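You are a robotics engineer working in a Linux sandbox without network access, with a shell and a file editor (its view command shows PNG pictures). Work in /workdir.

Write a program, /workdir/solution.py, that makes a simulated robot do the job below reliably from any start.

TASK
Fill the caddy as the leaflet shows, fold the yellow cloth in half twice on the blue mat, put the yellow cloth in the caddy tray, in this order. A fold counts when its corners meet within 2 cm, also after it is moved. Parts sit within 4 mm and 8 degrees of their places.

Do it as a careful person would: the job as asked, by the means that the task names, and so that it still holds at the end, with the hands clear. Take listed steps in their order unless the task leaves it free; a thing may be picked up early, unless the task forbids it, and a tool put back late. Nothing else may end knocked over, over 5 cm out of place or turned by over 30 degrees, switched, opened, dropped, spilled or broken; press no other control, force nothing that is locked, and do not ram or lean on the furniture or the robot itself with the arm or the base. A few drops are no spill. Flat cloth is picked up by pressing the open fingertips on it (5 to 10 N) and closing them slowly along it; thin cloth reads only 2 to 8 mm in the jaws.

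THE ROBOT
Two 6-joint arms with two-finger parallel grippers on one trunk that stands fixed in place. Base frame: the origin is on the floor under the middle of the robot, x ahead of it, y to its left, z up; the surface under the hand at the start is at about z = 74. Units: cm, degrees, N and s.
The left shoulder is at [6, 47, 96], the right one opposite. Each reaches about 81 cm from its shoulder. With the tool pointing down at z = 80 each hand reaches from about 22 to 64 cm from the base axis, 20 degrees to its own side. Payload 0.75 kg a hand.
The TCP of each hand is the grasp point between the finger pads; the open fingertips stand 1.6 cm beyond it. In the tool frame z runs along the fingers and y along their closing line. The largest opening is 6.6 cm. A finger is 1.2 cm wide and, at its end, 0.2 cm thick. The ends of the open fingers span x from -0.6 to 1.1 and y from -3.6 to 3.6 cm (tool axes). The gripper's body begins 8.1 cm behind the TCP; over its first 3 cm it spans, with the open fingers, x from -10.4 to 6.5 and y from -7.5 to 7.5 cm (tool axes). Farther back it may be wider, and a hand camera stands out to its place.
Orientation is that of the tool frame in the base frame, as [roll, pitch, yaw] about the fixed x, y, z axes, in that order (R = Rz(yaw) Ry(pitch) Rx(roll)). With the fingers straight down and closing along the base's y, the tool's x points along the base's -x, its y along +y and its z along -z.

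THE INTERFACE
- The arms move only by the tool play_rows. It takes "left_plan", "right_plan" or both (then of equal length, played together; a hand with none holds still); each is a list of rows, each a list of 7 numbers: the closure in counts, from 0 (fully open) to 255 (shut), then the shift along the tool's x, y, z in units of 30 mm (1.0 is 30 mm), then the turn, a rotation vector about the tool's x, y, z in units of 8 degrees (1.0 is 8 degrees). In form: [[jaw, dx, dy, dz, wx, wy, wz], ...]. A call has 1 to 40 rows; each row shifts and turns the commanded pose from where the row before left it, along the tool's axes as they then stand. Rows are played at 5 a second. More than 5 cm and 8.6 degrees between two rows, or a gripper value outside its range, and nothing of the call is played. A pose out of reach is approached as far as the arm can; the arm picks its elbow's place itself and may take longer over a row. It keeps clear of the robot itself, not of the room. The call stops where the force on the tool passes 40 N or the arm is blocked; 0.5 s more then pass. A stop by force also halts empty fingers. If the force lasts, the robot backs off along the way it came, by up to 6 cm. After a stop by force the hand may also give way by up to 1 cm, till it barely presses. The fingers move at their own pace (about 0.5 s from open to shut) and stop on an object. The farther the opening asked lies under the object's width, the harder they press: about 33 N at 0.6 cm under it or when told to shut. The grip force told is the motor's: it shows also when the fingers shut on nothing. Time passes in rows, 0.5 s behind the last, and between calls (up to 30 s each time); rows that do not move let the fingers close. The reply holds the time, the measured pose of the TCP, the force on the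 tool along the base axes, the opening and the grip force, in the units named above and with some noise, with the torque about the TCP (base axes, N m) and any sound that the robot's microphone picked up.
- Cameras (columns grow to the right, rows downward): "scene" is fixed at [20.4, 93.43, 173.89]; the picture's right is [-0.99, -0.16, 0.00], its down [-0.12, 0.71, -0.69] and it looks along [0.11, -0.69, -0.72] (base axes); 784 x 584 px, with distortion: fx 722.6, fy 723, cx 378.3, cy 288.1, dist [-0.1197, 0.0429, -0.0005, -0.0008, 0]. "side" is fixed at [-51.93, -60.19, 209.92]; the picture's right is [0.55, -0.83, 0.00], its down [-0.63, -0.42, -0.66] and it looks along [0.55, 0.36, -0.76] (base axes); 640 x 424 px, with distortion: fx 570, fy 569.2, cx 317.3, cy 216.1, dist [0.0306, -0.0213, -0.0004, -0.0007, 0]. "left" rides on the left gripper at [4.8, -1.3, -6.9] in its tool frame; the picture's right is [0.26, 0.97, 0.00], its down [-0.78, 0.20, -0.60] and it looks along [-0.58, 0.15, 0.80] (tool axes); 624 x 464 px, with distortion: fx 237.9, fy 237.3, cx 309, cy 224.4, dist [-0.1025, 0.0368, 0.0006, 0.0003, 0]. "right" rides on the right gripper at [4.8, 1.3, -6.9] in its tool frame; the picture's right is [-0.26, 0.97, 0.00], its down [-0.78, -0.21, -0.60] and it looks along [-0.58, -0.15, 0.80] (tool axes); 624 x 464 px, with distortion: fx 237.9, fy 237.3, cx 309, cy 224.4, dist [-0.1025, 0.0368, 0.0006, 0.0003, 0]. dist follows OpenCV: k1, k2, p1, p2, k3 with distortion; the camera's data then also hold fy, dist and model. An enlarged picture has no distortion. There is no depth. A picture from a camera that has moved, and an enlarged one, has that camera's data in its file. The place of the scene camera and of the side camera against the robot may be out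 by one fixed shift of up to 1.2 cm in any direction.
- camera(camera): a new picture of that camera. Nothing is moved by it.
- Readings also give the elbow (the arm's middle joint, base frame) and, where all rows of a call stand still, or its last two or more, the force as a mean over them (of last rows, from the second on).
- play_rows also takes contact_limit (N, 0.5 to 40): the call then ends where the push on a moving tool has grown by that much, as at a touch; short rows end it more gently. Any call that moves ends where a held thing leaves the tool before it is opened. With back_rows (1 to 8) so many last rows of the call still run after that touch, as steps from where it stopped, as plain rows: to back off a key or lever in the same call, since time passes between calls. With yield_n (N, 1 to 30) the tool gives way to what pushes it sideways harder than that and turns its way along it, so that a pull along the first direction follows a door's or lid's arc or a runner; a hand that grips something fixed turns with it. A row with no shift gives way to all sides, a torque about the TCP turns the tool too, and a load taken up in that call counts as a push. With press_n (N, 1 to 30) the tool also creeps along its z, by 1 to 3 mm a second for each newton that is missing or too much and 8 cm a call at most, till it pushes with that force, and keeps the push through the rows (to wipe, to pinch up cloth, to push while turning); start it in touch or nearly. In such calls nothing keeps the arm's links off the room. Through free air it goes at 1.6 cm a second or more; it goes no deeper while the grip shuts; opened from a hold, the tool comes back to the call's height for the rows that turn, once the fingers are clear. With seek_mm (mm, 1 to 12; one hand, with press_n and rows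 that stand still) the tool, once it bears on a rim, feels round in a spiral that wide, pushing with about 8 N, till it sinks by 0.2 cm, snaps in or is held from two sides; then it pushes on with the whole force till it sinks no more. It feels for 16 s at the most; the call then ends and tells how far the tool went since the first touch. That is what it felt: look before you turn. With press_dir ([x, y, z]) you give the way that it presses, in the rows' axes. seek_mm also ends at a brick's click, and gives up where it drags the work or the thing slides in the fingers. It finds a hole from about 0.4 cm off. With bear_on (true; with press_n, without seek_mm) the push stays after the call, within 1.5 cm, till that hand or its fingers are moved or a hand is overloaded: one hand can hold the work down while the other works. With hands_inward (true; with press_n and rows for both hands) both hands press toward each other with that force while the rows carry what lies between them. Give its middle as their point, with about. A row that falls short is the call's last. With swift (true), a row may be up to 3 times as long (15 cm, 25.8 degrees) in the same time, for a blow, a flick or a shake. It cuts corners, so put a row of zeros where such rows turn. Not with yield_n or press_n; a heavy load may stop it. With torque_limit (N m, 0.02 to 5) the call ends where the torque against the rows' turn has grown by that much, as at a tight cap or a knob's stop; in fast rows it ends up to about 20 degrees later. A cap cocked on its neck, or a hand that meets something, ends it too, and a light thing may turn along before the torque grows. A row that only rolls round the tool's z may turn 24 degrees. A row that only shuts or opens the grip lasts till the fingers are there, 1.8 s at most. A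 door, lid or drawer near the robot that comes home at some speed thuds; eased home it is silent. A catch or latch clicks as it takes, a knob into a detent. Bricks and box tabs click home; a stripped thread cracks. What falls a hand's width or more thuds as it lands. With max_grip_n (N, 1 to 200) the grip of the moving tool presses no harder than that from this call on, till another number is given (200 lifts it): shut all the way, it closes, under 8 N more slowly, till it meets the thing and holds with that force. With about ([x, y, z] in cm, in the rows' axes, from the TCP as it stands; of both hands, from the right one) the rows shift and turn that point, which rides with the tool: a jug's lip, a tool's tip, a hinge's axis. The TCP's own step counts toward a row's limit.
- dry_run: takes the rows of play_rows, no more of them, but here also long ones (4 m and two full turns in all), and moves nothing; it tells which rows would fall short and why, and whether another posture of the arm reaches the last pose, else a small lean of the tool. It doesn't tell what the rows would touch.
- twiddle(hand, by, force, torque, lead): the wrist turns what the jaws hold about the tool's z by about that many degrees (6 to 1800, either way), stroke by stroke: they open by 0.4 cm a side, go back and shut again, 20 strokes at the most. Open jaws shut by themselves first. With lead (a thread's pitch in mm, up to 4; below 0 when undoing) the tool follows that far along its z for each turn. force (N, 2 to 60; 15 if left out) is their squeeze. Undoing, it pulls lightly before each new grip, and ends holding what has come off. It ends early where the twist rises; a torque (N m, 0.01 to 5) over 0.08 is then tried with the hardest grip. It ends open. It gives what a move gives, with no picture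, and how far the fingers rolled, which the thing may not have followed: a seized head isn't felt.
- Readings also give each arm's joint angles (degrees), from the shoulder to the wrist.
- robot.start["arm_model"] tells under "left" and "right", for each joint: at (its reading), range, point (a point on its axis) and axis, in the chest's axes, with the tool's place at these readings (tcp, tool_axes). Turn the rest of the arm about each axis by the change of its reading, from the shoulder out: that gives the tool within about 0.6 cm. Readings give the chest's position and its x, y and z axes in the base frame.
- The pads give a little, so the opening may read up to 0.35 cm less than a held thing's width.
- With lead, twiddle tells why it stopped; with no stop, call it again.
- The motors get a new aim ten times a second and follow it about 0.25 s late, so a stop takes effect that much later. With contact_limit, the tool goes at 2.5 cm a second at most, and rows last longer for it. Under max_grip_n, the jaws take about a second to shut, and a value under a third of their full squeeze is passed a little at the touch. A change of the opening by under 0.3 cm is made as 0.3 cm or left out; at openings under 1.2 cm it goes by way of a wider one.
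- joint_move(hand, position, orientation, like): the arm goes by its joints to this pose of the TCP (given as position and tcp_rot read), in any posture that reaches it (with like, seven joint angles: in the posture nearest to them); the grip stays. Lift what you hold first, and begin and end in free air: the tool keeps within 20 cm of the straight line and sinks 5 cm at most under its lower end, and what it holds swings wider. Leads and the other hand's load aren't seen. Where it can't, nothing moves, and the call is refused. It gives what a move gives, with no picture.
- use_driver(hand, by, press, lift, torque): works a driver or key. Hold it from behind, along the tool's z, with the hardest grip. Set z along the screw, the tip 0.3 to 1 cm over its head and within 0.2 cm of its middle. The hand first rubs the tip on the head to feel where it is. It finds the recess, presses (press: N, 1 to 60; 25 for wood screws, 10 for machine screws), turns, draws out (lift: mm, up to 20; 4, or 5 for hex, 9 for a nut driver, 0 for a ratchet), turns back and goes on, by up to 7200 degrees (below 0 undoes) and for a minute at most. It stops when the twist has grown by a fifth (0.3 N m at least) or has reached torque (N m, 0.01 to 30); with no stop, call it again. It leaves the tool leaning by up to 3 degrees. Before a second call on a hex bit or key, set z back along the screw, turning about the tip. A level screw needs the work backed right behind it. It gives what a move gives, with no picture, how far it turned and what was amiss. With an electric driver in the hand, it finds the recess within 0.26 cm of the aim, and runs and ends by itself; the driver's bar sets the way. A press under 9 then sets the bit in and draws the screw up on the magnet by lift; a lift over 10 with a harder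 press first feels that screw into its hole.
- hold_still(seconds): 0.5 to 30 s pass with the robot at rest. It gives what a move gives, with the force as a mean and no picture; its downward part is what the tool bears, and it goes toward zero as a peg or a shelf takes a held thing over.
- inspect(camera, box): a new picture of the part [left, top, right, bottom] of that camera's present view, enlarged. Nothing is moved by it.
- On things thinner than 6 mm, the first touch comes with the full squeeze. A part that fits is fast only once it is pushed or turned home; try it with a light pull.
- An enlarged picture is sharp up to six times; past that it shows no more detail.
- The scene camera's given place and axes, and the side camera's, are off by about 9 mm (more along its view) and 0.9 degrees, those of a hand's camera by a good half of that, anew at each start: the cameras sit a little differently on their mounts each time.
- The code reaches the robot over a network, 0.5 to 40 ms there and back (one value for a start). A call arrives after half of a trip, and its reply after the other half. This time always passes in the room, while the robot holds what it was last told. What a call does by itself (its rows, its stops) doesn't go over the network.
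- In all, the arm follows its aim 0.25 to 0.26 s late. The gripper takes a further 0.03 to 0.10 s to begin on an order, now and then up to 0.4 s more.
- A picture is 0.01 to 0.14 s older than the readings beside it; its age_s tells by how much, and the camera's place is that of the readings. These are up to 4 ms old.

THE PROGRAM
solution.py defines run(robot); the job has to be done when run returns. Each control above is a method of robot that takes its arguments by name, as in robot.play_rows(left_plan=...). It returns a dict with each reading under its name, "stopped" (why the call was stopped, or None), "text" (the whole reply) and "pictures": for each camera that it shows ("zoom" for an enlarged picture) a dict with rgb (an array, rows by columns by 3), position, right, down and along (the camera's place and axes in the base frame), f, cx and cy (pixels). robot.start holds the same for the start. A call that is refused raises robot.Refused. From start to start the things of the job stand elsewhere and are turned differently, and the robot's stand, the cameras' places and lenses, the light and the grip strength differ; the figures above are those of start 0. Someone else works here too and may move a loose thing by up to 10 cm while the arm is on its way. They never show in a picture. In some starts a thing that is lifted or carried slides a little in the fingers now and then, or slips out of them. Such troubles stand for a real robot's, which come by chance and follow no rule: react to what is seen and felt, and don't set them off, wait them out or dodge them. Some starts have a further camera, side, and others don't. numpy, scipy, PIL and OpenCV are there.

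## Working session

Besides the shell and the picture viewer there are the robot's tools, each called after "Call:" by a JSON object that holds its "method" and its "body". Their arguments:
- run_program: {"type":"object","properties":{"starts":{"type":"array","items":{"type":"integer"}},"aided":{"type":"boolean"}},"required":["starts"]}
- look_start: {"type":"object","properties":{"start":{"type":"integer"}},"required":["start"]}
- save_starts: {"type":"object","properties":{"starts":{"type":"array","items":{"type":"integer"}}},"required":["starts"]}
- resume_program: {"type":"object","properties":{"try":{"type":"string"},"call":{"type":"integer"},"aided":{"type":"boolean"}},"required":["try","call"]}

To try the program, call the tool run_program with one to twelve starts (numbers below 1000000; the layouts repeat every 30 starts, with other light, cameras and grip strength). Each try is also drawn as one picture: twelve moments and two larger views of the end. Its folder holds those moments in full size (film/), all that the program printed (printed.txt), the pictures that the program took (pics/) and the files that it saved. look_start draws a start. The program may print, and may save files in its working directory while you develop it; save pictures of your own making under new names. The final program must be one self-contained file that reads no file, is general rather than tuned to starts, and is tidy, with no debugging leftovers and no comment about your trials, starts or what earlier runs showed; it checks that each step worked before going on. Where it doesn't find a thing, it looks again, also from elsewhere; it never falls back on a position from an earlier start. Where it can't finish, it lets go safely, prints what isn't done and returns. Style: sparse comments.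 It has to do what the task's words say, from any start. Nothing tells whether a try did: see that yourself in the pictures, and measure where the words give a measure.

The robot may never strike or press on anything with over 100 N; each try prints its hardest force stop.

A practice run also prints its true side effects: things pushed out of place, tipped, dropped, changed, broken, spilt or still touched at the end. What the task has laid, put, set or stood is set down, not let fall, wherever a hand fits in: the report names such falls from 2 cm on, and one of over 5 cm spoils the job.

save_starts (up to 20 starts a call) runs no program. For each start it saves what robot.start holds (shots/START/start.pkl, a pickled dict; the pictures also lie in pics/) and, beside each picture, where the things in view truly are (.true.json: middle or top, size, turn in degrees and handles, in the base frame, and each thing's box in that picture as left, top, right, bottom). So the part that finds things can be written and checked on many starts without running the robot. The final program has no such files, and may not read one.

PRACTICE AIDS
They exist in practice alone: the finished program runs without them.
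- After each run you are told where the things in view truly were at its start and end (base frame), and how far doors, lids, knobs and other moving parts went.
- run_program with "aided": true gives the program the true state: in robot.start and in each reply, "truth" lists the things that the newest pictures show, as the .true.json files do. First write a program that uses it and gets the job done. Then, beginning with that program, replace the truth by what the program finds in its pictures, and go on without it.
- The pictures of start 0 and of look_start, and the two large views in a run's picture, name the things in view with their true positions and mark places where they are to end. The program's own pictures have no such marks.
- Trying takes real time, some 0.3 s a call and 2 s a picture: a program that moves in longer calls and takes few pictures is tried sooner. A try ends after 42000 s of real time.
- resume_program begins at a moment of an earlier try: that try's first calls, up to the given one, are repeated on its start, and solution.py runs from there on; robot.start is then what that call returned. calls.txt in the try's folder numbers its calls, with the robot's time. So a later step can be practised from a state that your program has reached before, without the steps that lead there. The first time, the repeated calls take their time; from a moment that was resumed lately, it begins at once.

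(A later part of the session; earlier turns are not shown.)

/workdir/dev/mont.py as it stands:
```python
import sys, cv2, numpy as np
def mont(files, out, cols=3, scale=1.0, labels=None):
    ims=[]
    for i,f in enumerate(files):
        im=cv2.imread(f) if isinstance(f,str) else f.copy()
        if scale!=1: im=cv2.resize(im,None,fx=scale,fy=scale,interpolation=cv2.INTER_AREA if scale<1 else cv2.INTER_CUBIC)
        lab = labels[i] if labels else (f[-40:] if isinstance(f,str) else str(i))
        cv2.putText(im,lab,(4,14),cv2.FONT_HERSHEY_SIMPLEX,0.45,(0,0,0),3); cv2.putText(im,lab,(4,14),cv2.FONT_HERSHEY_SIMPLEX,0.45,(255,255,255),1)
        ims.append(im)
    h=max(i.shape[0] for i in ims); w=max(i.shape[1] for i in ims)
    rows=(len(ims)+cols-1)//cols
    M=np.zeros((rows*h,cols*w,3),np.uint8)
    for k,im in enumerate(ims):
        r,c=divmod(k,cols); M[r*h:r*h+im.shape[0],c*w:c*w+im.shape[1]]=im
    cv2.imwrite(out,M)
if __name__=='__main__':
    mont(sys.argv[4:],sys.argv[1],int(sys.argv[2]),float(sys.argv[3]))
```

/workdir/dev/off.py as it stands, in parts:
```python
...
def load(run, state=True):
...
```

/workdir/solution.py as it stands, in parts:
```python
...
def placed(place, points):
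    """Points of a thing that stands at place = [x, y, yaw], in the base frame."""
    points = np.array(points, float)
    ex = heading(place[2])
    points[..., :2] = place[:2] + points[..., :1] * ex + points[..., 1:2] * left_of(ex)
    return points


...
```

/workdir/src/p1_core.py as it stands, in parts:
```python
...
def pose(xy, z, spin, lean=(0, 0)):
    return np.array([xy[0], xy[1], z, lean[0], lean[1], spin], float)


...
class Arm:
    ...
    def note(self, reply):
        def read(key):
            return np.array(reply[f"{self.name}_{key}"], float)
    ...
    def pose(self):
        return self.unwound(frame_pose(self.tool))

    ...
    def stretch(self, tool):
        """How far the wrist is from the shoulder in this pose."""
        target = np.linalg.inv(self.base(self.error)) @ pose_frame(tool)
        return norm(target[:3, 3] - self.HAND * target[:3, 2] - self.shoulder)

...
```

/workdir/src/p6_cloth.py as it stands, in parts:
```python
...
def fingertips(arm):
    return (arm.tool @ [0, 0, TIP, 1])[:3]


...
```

View /workdir/start0/pics/000_scene.png

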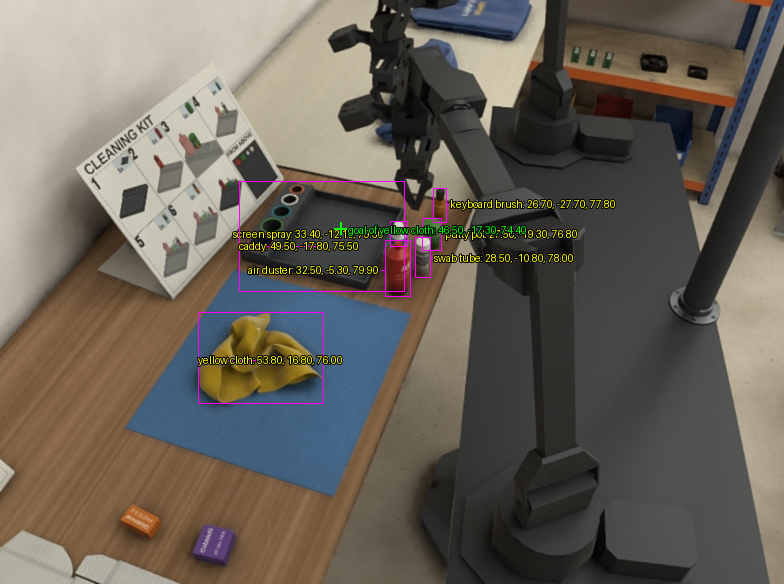

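View /workdir/runs/029_start0/film.png

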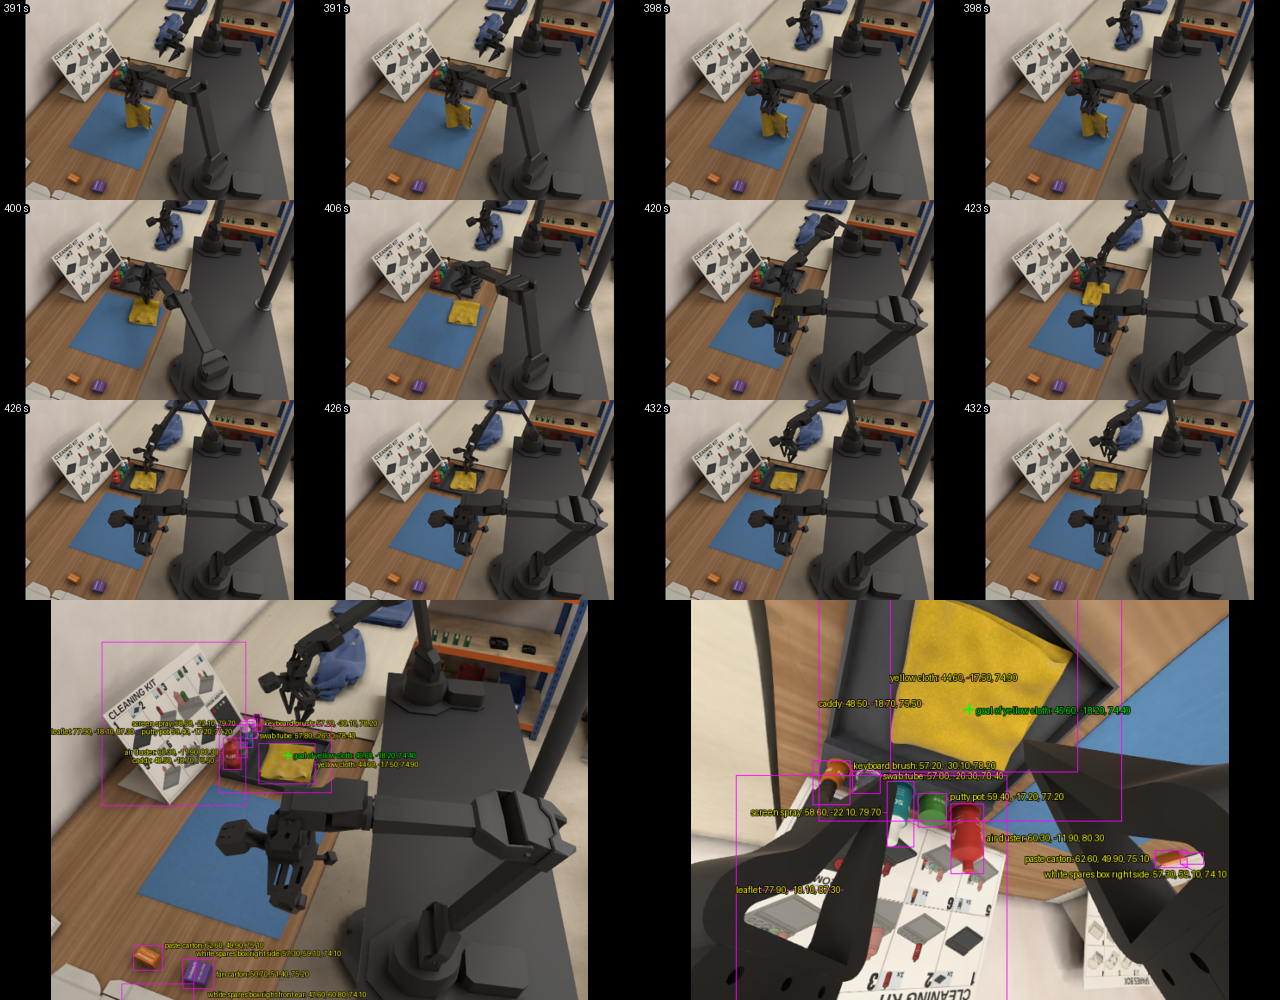

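```bash
cd /workdir && cat > dev/t2.py <<'E'
exec(open('/workdir/dev/off.py').read())
D=load('029*')
for i,l in enumerate(D['views']):
    out=[]
    for a in D['arms'].values():
        a.note(l['reply']); out+= [fingertips(a),a.pose[3:],round(a.stretch(a.pose),1)]
    print(i,l['cam'],l.get('tag'),*out)
E
python3 dev/t2.py; python3 dev/bench.py 2>&1 | cut -c1-150; cat dev/truth.py; python3 - <<'E'
import sys; sys.path.insert(0,'/workdir/dev')
import truth as TR, numpy as np
np.set_printoptions(precision=1,suppress=True,linewidth=200)
for s in range(30):
    t=TR.load(s); print(s,'mat',np.array(t['blue mat']['top'][:2]),'caddy',np.r_[t['caddy']['centre'][:2],t['caddy']['yaw']], end=' | ' if s%2==0 else '\n')
E
```

```text
0 scene over [42.11 22.02 88.69] [ 1.24 -1.04 -6.56] 45.6 [ 34.1  -30.15  95.97] [-0.8   0.12 20.18] 39.5
1 scene down [39.9   3.46 77.09] [ 2.48 17.75 -6.52] 60.0 [ 34.1  -30.16  95.97] [-0.8   0.12 20.18] 39.5
2 left None [38.45 10.43 89.73] [  6.7   -8.09 -48.33] 47.4 [ 34.1  -30.16  95.98] [-0.8   0.12 20.18] 39.5
3 scene released [38.45 10.43 89.73] [  6.7   -8.09 -48.33] 47.4 [ 34.1  -30.16  95.98] [-0.8   0.12 20.18] 39.5
4 right None [ 29.9   48.24 104.41] [ 0.39 -1.17 -0.13] 38.2 [39.84  0.14 81.58] [ 0.36  3.76 -6.61] 57.3
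5 right None [ 29.9   48.24 104.41] [ 0.39 -1.17 -0.13] 38.2 [39.86  0.79 74.32] [ 1.16  5.79 -6.51] 56.6
6 right None [ 29.9   48.24 104.42] [ 0.39 -1.17 -0.13] 38.2 [39.83  0.44 76.07] [ 0.74  5.11 -6.47] 56.6
7 scene pinched [ 29.9   48.24 104.42] [ 0.39 -1.17 -0.13] 38.2 [39.83  0.44 76.07] [ 0.74  5.11 -6.47] 56.6
8 scene wall [ 29.9   48.25 104.43] [ 0.39 -1.07 -0.13] 38.2 [46.95 -9.57 77.98] [ 6.16 39.95 -9.4 ] 45.5
9 scene in [ 29.9   48.25 104.43] [ 0.49 -1.07 -0.13] 38.2 [ 45.29 -22.41  76.03] [ 7.03 42.03 -9.35] 38.5
10 right None [ 29.9   48.25 104.43] [ 0.49 -1.07 -0.13] 38.2 [ 43.97 -19.52  89.  ] [ 8.01  4.9  36.31] 45.7
11 scene end [ 29.9   48.25 104.43] [ 0.49 -1.07 -0.13] 38.2 [ 43.97 -19.52  89.  ] [ 8.01  4.9  36.31] 45.7
0 0.0 [32.5  2.5 -9. ] rel 1 R 57 L [36. 34. 62.] x [34. 38.] off [ -2.  -3.  -2. -10.  -3.  -6.]
1 0.0 [33.1  2.8  0. ] rel -14 R 58 L [33. 29. 59.] x [34. 34.] off [-0. -4. -6. -7. -2. -3.]
2 0.0 [24.6  7.3 -9. ] rel -5 R 59 L [27. 26. 53.] x [26. 30.] off [-3. -5. -4. -8. -2. -4.]
3 0.0 [33.1  1.7  3. ] rel 0 R 57 L [32. 28. 58.] x [34. 33.] off [-3. -3. -3. -9. -3. -6.]
4 3.2 [22.6 21.5 -9. ] rel -17 R 72 L [22. 25. 45.] x [24. 28.] off [  2.  -7.  -3. -11.   2.  -4.]
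5 0.0 [34.7  1.   0. ] rel -12 R 57 L [35. 31. 61.] x [36. 36.] off [-1. -5. -4. -8. -1. -2.]
6 0.9 [ 24.3  19.8 -12. ] rel -26 R 70 L [25. 28. 48.] x [25. 31.] off [-2. -1. -8. -7. -2.  2.]
7 0.0 [29.7  1.   6. ] rel -7 R 55 L [29. 23. 54.] x [31. 28.] off [-2. -5. -5. -8. -3. -4.]
8 1.5 [ 24.5  20.4 -12. ] rel -2 R 71 L [25. 28. 48.] x [26. 31.] off [  0.  -1.   0. -12.   1.  -8.]
9 0.0 [28.   7.9 -9. ] rel -1 R 60 L [30. 29. 55.] x [29. 33.] off [ -3.  -3.  -2. -10.  -2.  -6.]
10 1.2 [ 23.2  20.4 -12. ] rel -8 R 71 L [24. 27. 47.] x [24. 30.] off [  5.   2.  -2. -10.  -0. -11.]
11 0.0 [ 32.  15. -18.] rel -13 R 68 L [36. 38. 59.] x [33. 41.] off [ 5. -2. -5. -8. -2. -8.]
12 0.0 [29.9  8.2 -3. ] rel -16 R 61 L [29. 27. 55.] x [31. 32.] off [ 3. -3. -6. -7. -2. -6.]
13 0.0 [26.6 -0.4  0. ] rel -10 R 52 L [30. 24. 55.] x [28. 28.] off [-2. -5. -5. -7. -3. -2.]
14 0.0 [29.1  2.4  9. ] rel -2 R 56 L [27. 20. 51.] x [30. 26.] off [-3. -7. -3. -9. -2. -2.]
15 0.0 [26.8  5.2  0. ] rel -5 R 57 L [26. 22. 52.] x [28. 28.] off [-2. -5. -4. -8. -3. -5.]
16 0.0 [34.   2.7 -6. ] rel 1 R 58 L [36. 34. 62.] x [35. 38.] off [ -2.  -3.  -2. -10.  -3.  -6.]
17 0.0 [28.6  6.2  3. ] rel -5 R 59 L [26. 22. 52.] x [30. 28.] off [-2. -5. -3. -9. -2. -5.]
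18 0.0 [28.1  8.   0. ] rel -5 R 61 L [26. 23. 52.] x [29. 29.] off [-2. -5. -3. -9. -2. -5.]
19 0.0 [32.1  5.9 -3. ] rel -16 R 60 L [32. 29. 58.] x [33. 35.] off [ 1. -3. -6. -7. -2. -4.]
20 0.0 [ 31.2 -14.3   3. ] rel -1 R 43 L [42. 35. 66.] x [32. 31.] off [-2. -3. -3. -9. -3. -6.]
21 0.3 [ 24.4  19.  -12. ] rel -15 R 70 L [25. 28. 49.] x [26. 31.] off [ 0. -4. -5. -8. -2. -3.]
22 0.0 [ 30.9   7.3 -12. ] rel 0 R 61 L [34. 34. 59.] x [32. 37.] off [ -2.  -3.  -2. -10.  -2.  -6.]
23 0.0 [25.5 -2.1  0. ] rel -10 R 50 L [30. 24. 55.] x [26. 26.] off [-2. -5. -5. -7. -3. -2.]
24 0.0 [27.   7.7  0. ] rel -1 R 60 L [25. 22. 51.] x [28. 28.] off [-3. -6. -3. -9. -3. -3.]
25 0.0 [32.3  8.5 -9. ] rel -1 R 63 L [34. 33. 59.] x [33. 38.] off [ -3.  -3.  -2. -10.  -2.  -6.]
26 0.0 [ 32.9   6.  -12. ] rel 1 R 61 L [37. 36. 62.] x [34. 39.] off [ -2.  -3.  -2. -10.  -3.  -6.]
27 0.0 [26.5 12.9 -6. ] rel -14 R 65 L [25. 25. 51.] x [28. 30.] off [-4. -4. -6. -7. -2.  1.]
28 1.5 [ 32.4  17.1 -18. ] rel -7 R 70 L [36. 39. 59.] x [34. 42.] off [  6.   2.  -1. -11.   0. -12.]
29 0.2 [28.2  4.2  9. ] rel -4 R 57 L [25. 19. 50.] x [29. 25.] off [ -3.  -9.  -2. -10.  -1.   0.]
import json,pickle,numpy as np
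def load(s):
    T={}
    for c in ['scene','left','right','side']:
        try:
            for t in json.load(open(f'/workdir/shots/{s}/pics/000_{c}.true.json'))['things']: T[t['name']]=t
        except Exception as e: pass
    return T
def start(s): return pickle.load(open(f'/workdir/shots/{s}/start.pkl','rb'))
NAMES=('air duster','putty pot','screen spray','swab tube','keyboard brush')
0 mat [50.5 17.5] caddy [  49.5  -17.8 -100. ] | 1 mat [48.1 17.8] caddy [ 61.5 -14.9 -76. ]
2 mat [41.6 21.3] caddy [ 43.9 -14.  -94. ] | 3 mat [48.1 19.7] caddy [ 55.1 -14.9 -87. ]
4 mat [40.6 37.5] caddy [ 50.7   3.6 -82. ] | 5 mat [48.7 17. ] caddy [ 60.7 -16.3 -78. ]
6 mat [39.3 29.8] caddy [ 52.9  -2.9 -76. ] | 7 mat [42.7 18. ] caddy [ 55.7 -14.9 -77. ]
8 mat [46.5 36.4] caddy [  45.3    1.1 -100. ] | 9 mat [46.  22.9] caddy [ 46.  -12.5 -98. ]
10 mat [48.2 34.4] caddy [ 50.9  -0.8 -94. ] | 11 mat [56. 25.] caddy [ 57.7 -10.3 -95. ]
12 mat [48.9 23.2] caddy [ 61.8  -9.8 -77. ] | 13 mat [40.6 14.6] caddy [ 51.4 -19.  -80. ]
14 mat [38.1 21.4] caddy [ 49.6 -12.  -79. ] | 15 mat [41.8 21.2] caddy [ 49.7 -13.2 -85. ]
16 mat [51.  18.7] caddy [ 51.6 -16.7 -97. ] | 17 mat [42.6 24.2] caddy [ 52.7  -9.7 -82. ]
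18 mat [43.1 25. ] caddy [ 50.9  -9.4 -85. ] | 19 mat [49.1 19.9] caddy [ 61.7 -13.1 -77. ]
20 mat [46.2  3.7] caddy [ 53.5 -30.9 -86. ] | 21 mat [42.4 31. ] caddy [ 49.4  -3.7 -87. ]
22 mat [49.9 21.3] caddy [  47.4  -14.  -102. ] | 23 mat [39.5 12.9] caddy [ 50.4 -20.7 -80. ]
24 mat [40.  24.7] caddy [ 45.7 -10.2 -89. ] | 25 mat [50.3 23.5] caddy [ 50.3 -11.8 -98. ]
26 mat [51.9 20. ] caddy [  49.2  -15.2 -103. ] | 27 mat [39.5 25.9] caddy [ 49.   -8.1 -82. ]
28 mat [59.4 29.1] caddy [  57.6   -6.2 -101. ] | 29 mat [35.2 23.2] caddy [ 48.2  -9.7 -77. ]
```

```bash
cd /workdir && tail -22 runs/024_start0/solution.py; cut -c1-260 runs/024_start0/log.txt | head -12; cut -c1-260 runs/021_start0/log.txt; python3 - <<'E'
exec(open('/workdir/dev/off.py').read())
t=TR.load(0); print(t['leaflet']); print(list(t))
for s in range(0,30,3):
    t=TR.load(s); c=np.r_[t['caddy']['centre'][:2],t['caddy']['yaw']]
    loc=lambda p: placed(np.array([0,0,-c[2]]),np.array(p[:2])-c[:2]).round()
    print(s,loc(t['leaflet']['centre']),t['leaflet'].get('yaw',0)-c[2],'cloth',loc(t['yellow cloth']['centre']),[ (k[:5],loc(v['centre'])) for k,v in t.items() if 'carton' in k])
E
```

```text
        sweep({R: [dangling(R, at_height(c + 10 * inw, MAT_TOP + 23), tool[5]), stop(12, 23)]}, 3, wait=2); s.shot('carried'); note_(R.gap)
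        sweep({R: [stop(19, 18), stop(14, 14), stop(2, 3), put]}, 2); s.shot('put')
        R.jaws(4, 2, 1); R.move(shifted(R.pose, z=10)); s.peer(R, placed(s.caddy, [0, -3]), 26); s.shot('end')
def run(robot):
    d = Dev(*restore(robot)); L, R = d.L, d.R
    try:
        R.move(pose((34, -22), 90, 60, 60 * heading(60)))
        P = Patch([look(L)], d.mat[:2])
        (cx, cy), size, ang = cv2.minAreaRect(np.float32(P.points)); c = np.array([cx, cy]); yaw = wrap(ang, 90); f, e = heading(yaw), heading(yaw + 90)
        note_('strip', c, size, yaw, P.points.mean(0))
        tool = backed(pose(c, MAT_TOP + .2, yaw), TIP); L.opening = L.OPEN
        L.move(shifted(tool, z=8), shifted(tool, z=1.5), wait=1)
        pinch(L, tool, L.OPEN); d.shot('pinched'); look(R)
        L.move(shifted(tool, z=8), step=2, wait=1); d.shot('8'); look(R)
        L.move(shifted(tool, z=15), step=2, wait=2); d.shot('15'); look(R); look(L)
        def stop(x, z, lean): return backed(pose(c + x * e, MAT_TOP + z, yaw, -lean * e), TIP)
        L.move(stop(4, 10, 10), stop(8, 6, 25), step=1.5, wait=1); d.shot('half'); look(R)
        L.move(stop(13, 1.5, 42), step=1.5, wait=1); d.shot('down'); look(R); look(L)
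        L.jaws(1.6); L.move(shifted(L.pose, 4 * e, 3), shifted(L.pose, 5 * e, 10), step=1.5, wait=1); look(R)
        d.peer(L, c + 8 * e, 24); d.shot('released')
    except Trouble as e: print(e)
    finally: dump(); print('t', NOW[0], round(time.time() - T0))
[0 371 0] bench [31.86  3.31 -9.  ]
[2 374 3] strip [41.53 17.14] (30.109041213989258, 14.830648422241211) -6.4993438720703125 [41.55 17.49]
[5 379 15] pressed left [41.53 17.14 75.95  0.    0.   -6.5 ] [ 0.26 -0.13  0.09] [-2.6  0.7 13.4]
[8 388 66] closed [ 0.39 -0.    0.07] 0.4 5.0 lifted [-0.    0.29  1.68] 0.37 3.4
[10 388 67] SHOT pinched True [[32.3, 6.6, 75.2], [35.8, 28.6, 74.8], [34.9, 29.3, 74.3], [32.0, 7.1, 74.3]] 0.4 79.0 {}
[13 389 75] SHOT 8 True [[32.0, 11.5, 74.8], [34.3, 23.5, 74.5], [33.4, 24.1, 74.3], [32.0, 11.7, 74.3]] 0.27 85.3 {}
[16 391 83] SHOT 15 True [[33.8, 14.4, 77.6], [34.9, 19.7, 77.9], [33.3, 19.5, 77.4], [33.6, 17.1, 77.3]] 0.1 91.9 {}
[20 394 96] SHOT half True [[33.8, 14.7, 75.3], [38.1, 20.5, 74.5], [34.2, 19.8, 74.3], [34.1, 17.0, 74.3]] 0.2 82.8 {}
[23 396 107] SHOT down True [[33.6, 19.1, 75.3], [36.3, 23.3, 75.5], [33.4, 20.1, 74.3], [34.1, 19.0, 74.4]] 0.24 77.8 {}
[31 402 123] SHOT released True [[33.6, 19.1, 75.3], [36.3, 23.2, 75.5], [33.4, 20.1, 74.3], [34.1, 19.1, 74.3]] 0.25 76.9 {}
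[0 328 6] bench [31.86  3.31 -9.  ]
[3 332 9] area 678.6400000000001
[6 336 12] corner right [38.21  1.06] [ 0.  -0.4] 108.54112470958316 1.0 [[37.8, 0.4, 74.4], [40.1, 29.3, 75.0], [57.2, 30.3, 76.2], [62.1, 2.9, 74.3]]
[9 340 14] pressed right [38.88  1.62 75.73  6.11  5.16 40.17] [0.12 0.18 0.2 ] [-0.4 -1.1 12.7]
[12 343 23] closed [0.22 0.15 0.24] 0.22 32.9 lifted [-0.26 -0.26  1.11] 0.22 32.6
[15 344 27] corner left [40.21 29.46] [-0.4 -0.4] 118.80852839832754 1.0 [[37.7, 0.4, 76.0], [39.9, 29.0, 75.0], [57.0, 30.2, 76.2], [62.1, 2.9, 74.3]]
[18 348 35] pressed left [ 40.92  28.62  75.75   0.     0.   -49.83] [-0.02  0.    0.08] [-1.  -0.6 14.4]
[21 352 43] closed [-0.12 -0.02  0.09] 0.09 33.0 lifted [-0.11 -0.    1.75] 0.09 32.8
[22 352 44] tools [34.7   4.5  75.73  6.47  4.7  36.  ] [ 39.22  32.03  75.75   0.    -0.   -54.  ]
[24 356 58] SHOT hung True [[26.9, 4.7, 106.7], [32.5, 32.6, 106.1], [36.2, 32.3, 79.1], [33.2, 3.6, 80.3]] 0.17 107.4 {}
[25 359 66] at [51.31 29.87 87.87] [46.77  2.85 88.06] 0.06 0.22
[26 359 67] SHOT half True [[45.6, 1.6, 88.5], [51.4, 29.1, 87.9], [35.9, 32.3, 74.3], [32.7, 3.2, 74.6]] 0.59 89.3 {}
[27 361 73] at [41.72 31.85 81.74] [37.58  4.29 81.78] 0.06 0.22
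[28 361 74] corner right [32.99  3.78] [-1.  -0.2] 103.40742286521099 1.0 [[36.5, 3.2, 82.5], [41.8, 31.1, 81.8], [35.8, 32.3, 74.3], [32.7, 3.2, 74.6]]
[29 361 75] corner left [36.01 32.72] [-2.6 -0.4] 96.07356308753646 1.0 [[36.5, 3.2, 82.5], [41.8, 31.1, 81.8], [35.8, 32.3, 74.3], [32.7, 3.2, 74.6]]
[29 361 75] width 29.09343334983308
[30 363 81] at [36.67 31.69 75.54] [34.1   4.12 75.23] 0.06 0.22
[31 364 83] at [36.71 31.83 74.94] [33.79  4.6  75.07] 0.06 0.22
[34 364 85] SHOT folded True [[32.7, 3.6, 75.8], [36.8, 31.1, 75.0], [35.8, 32.3, 74.3], [32.4, 3.3, 74.5]] 0.51 76.2 {}
[40 371 93] SHOT released True [[32.7, 3.1, 75.5], [36.8, 31.2, 74.6], [35.8, 32.3, 74.3], [32.4, 3.3, 74.5]] 0.51 75.9 {}Traceback (most recent call last):
  File "<stdin>", line 2, in <module>
KeyError: 'leaflet'
```

```bash
cd /workdir && python3 - <<'E'
exec(open('/workdir/dev/off.py').read())
t=TR.load(0); print(list(t))
for s in range(0,30):
    t=TR.load(s); c=np.r_[t['caddy']['centre'][:2],t['caddy']['yaw']]
    loc=lambda p: placed(np.array([0,0,-c[2]]),np.array(p[:2])-c[:2]).round()
    if 'leaflet' in t and s<10: print(t['leaflet'])
    print(s,'cloth',loc(t['yellow cloth']['centre']),[ (k[:5],*map(int,loc(v['centre']))) for k,v in t.items() if 'carton' in k or 'leaf' in k])
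E
```

```text
['air duster', 'putty pot', 'screen spray', 'swab tube', 'keyboard brush', 'yellow cloth', 'blue mat', 'caddy tray', 'caddy']
0 cloth [-35.  -2.] []
1 cloth [-41.  -4.] []
2 cloth [-36.  -7.] []
3 cloth [-27.  -2.] []
{'name': 'leaflet', 'centre': [79.0, 13.8, 87.3], 'size': [42.0, 19.3, 26.5], 'yaw': -75.0, 'tilt': 0, 'foot_top_z': [74.0, 100.5], 'box': [322, -2, 519, 128]}
4 cloth [-34.   2.] [('leafl', -6, 29)]
5 cloth [-40.  -3.] []
{'name': 'leaflet', 'centre': [80.7, 15.6, 87.3], 'size': [42.0, 19.3, 26.5], 'yaw': -73.0, 'tilt': 0, 'foot_top_z': [74.0, 100.5], 'box': [61, 70, 206, 257]}
6 cloth [-35.   1.] [('fan c', -68, -11), ('paste', -69, 1), ('leafl', -11, 31)]
7 cloth [-41.   1.] []
8 cloth [-34.  -6.] [('fan c', -68, -10)]
9 cloth [-31.   3.] []
10 cloth [-39.  -2.] []
11 cloth [-36.   3.] []
12 cloth [-30.   0.] []
13 cloth [-40.  -3.] []
14 cloth [-31.  -6.] []
15 cloth [-35.  -0.] []
16 cloth [-30.  -2.] []
17 cloth [-31.  -4.] [('leafl', -17, 29)]
18 cloth [-30.  -8.] []
19 cloth [-37.   3.] []
20 cloth [-32.  -2.] [('fan c', -69, -10)]
21 cloth [-36.  -8.] []
22 cloth [-32.   1.] []
23 cloth [-29.   0.] []
24 cloth [-37.  -5.] [('leafl', -22, 29)]
25 cloth [-37.  -0.] []
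26 cloth [-28.  -3.] [('leafl', -9, 31)]
27 cloth [-31.  -3.] []
28 cloth [-42.  -5.] []
29 cloth [-37.   1.] [('leafl', -17, 30)]
```

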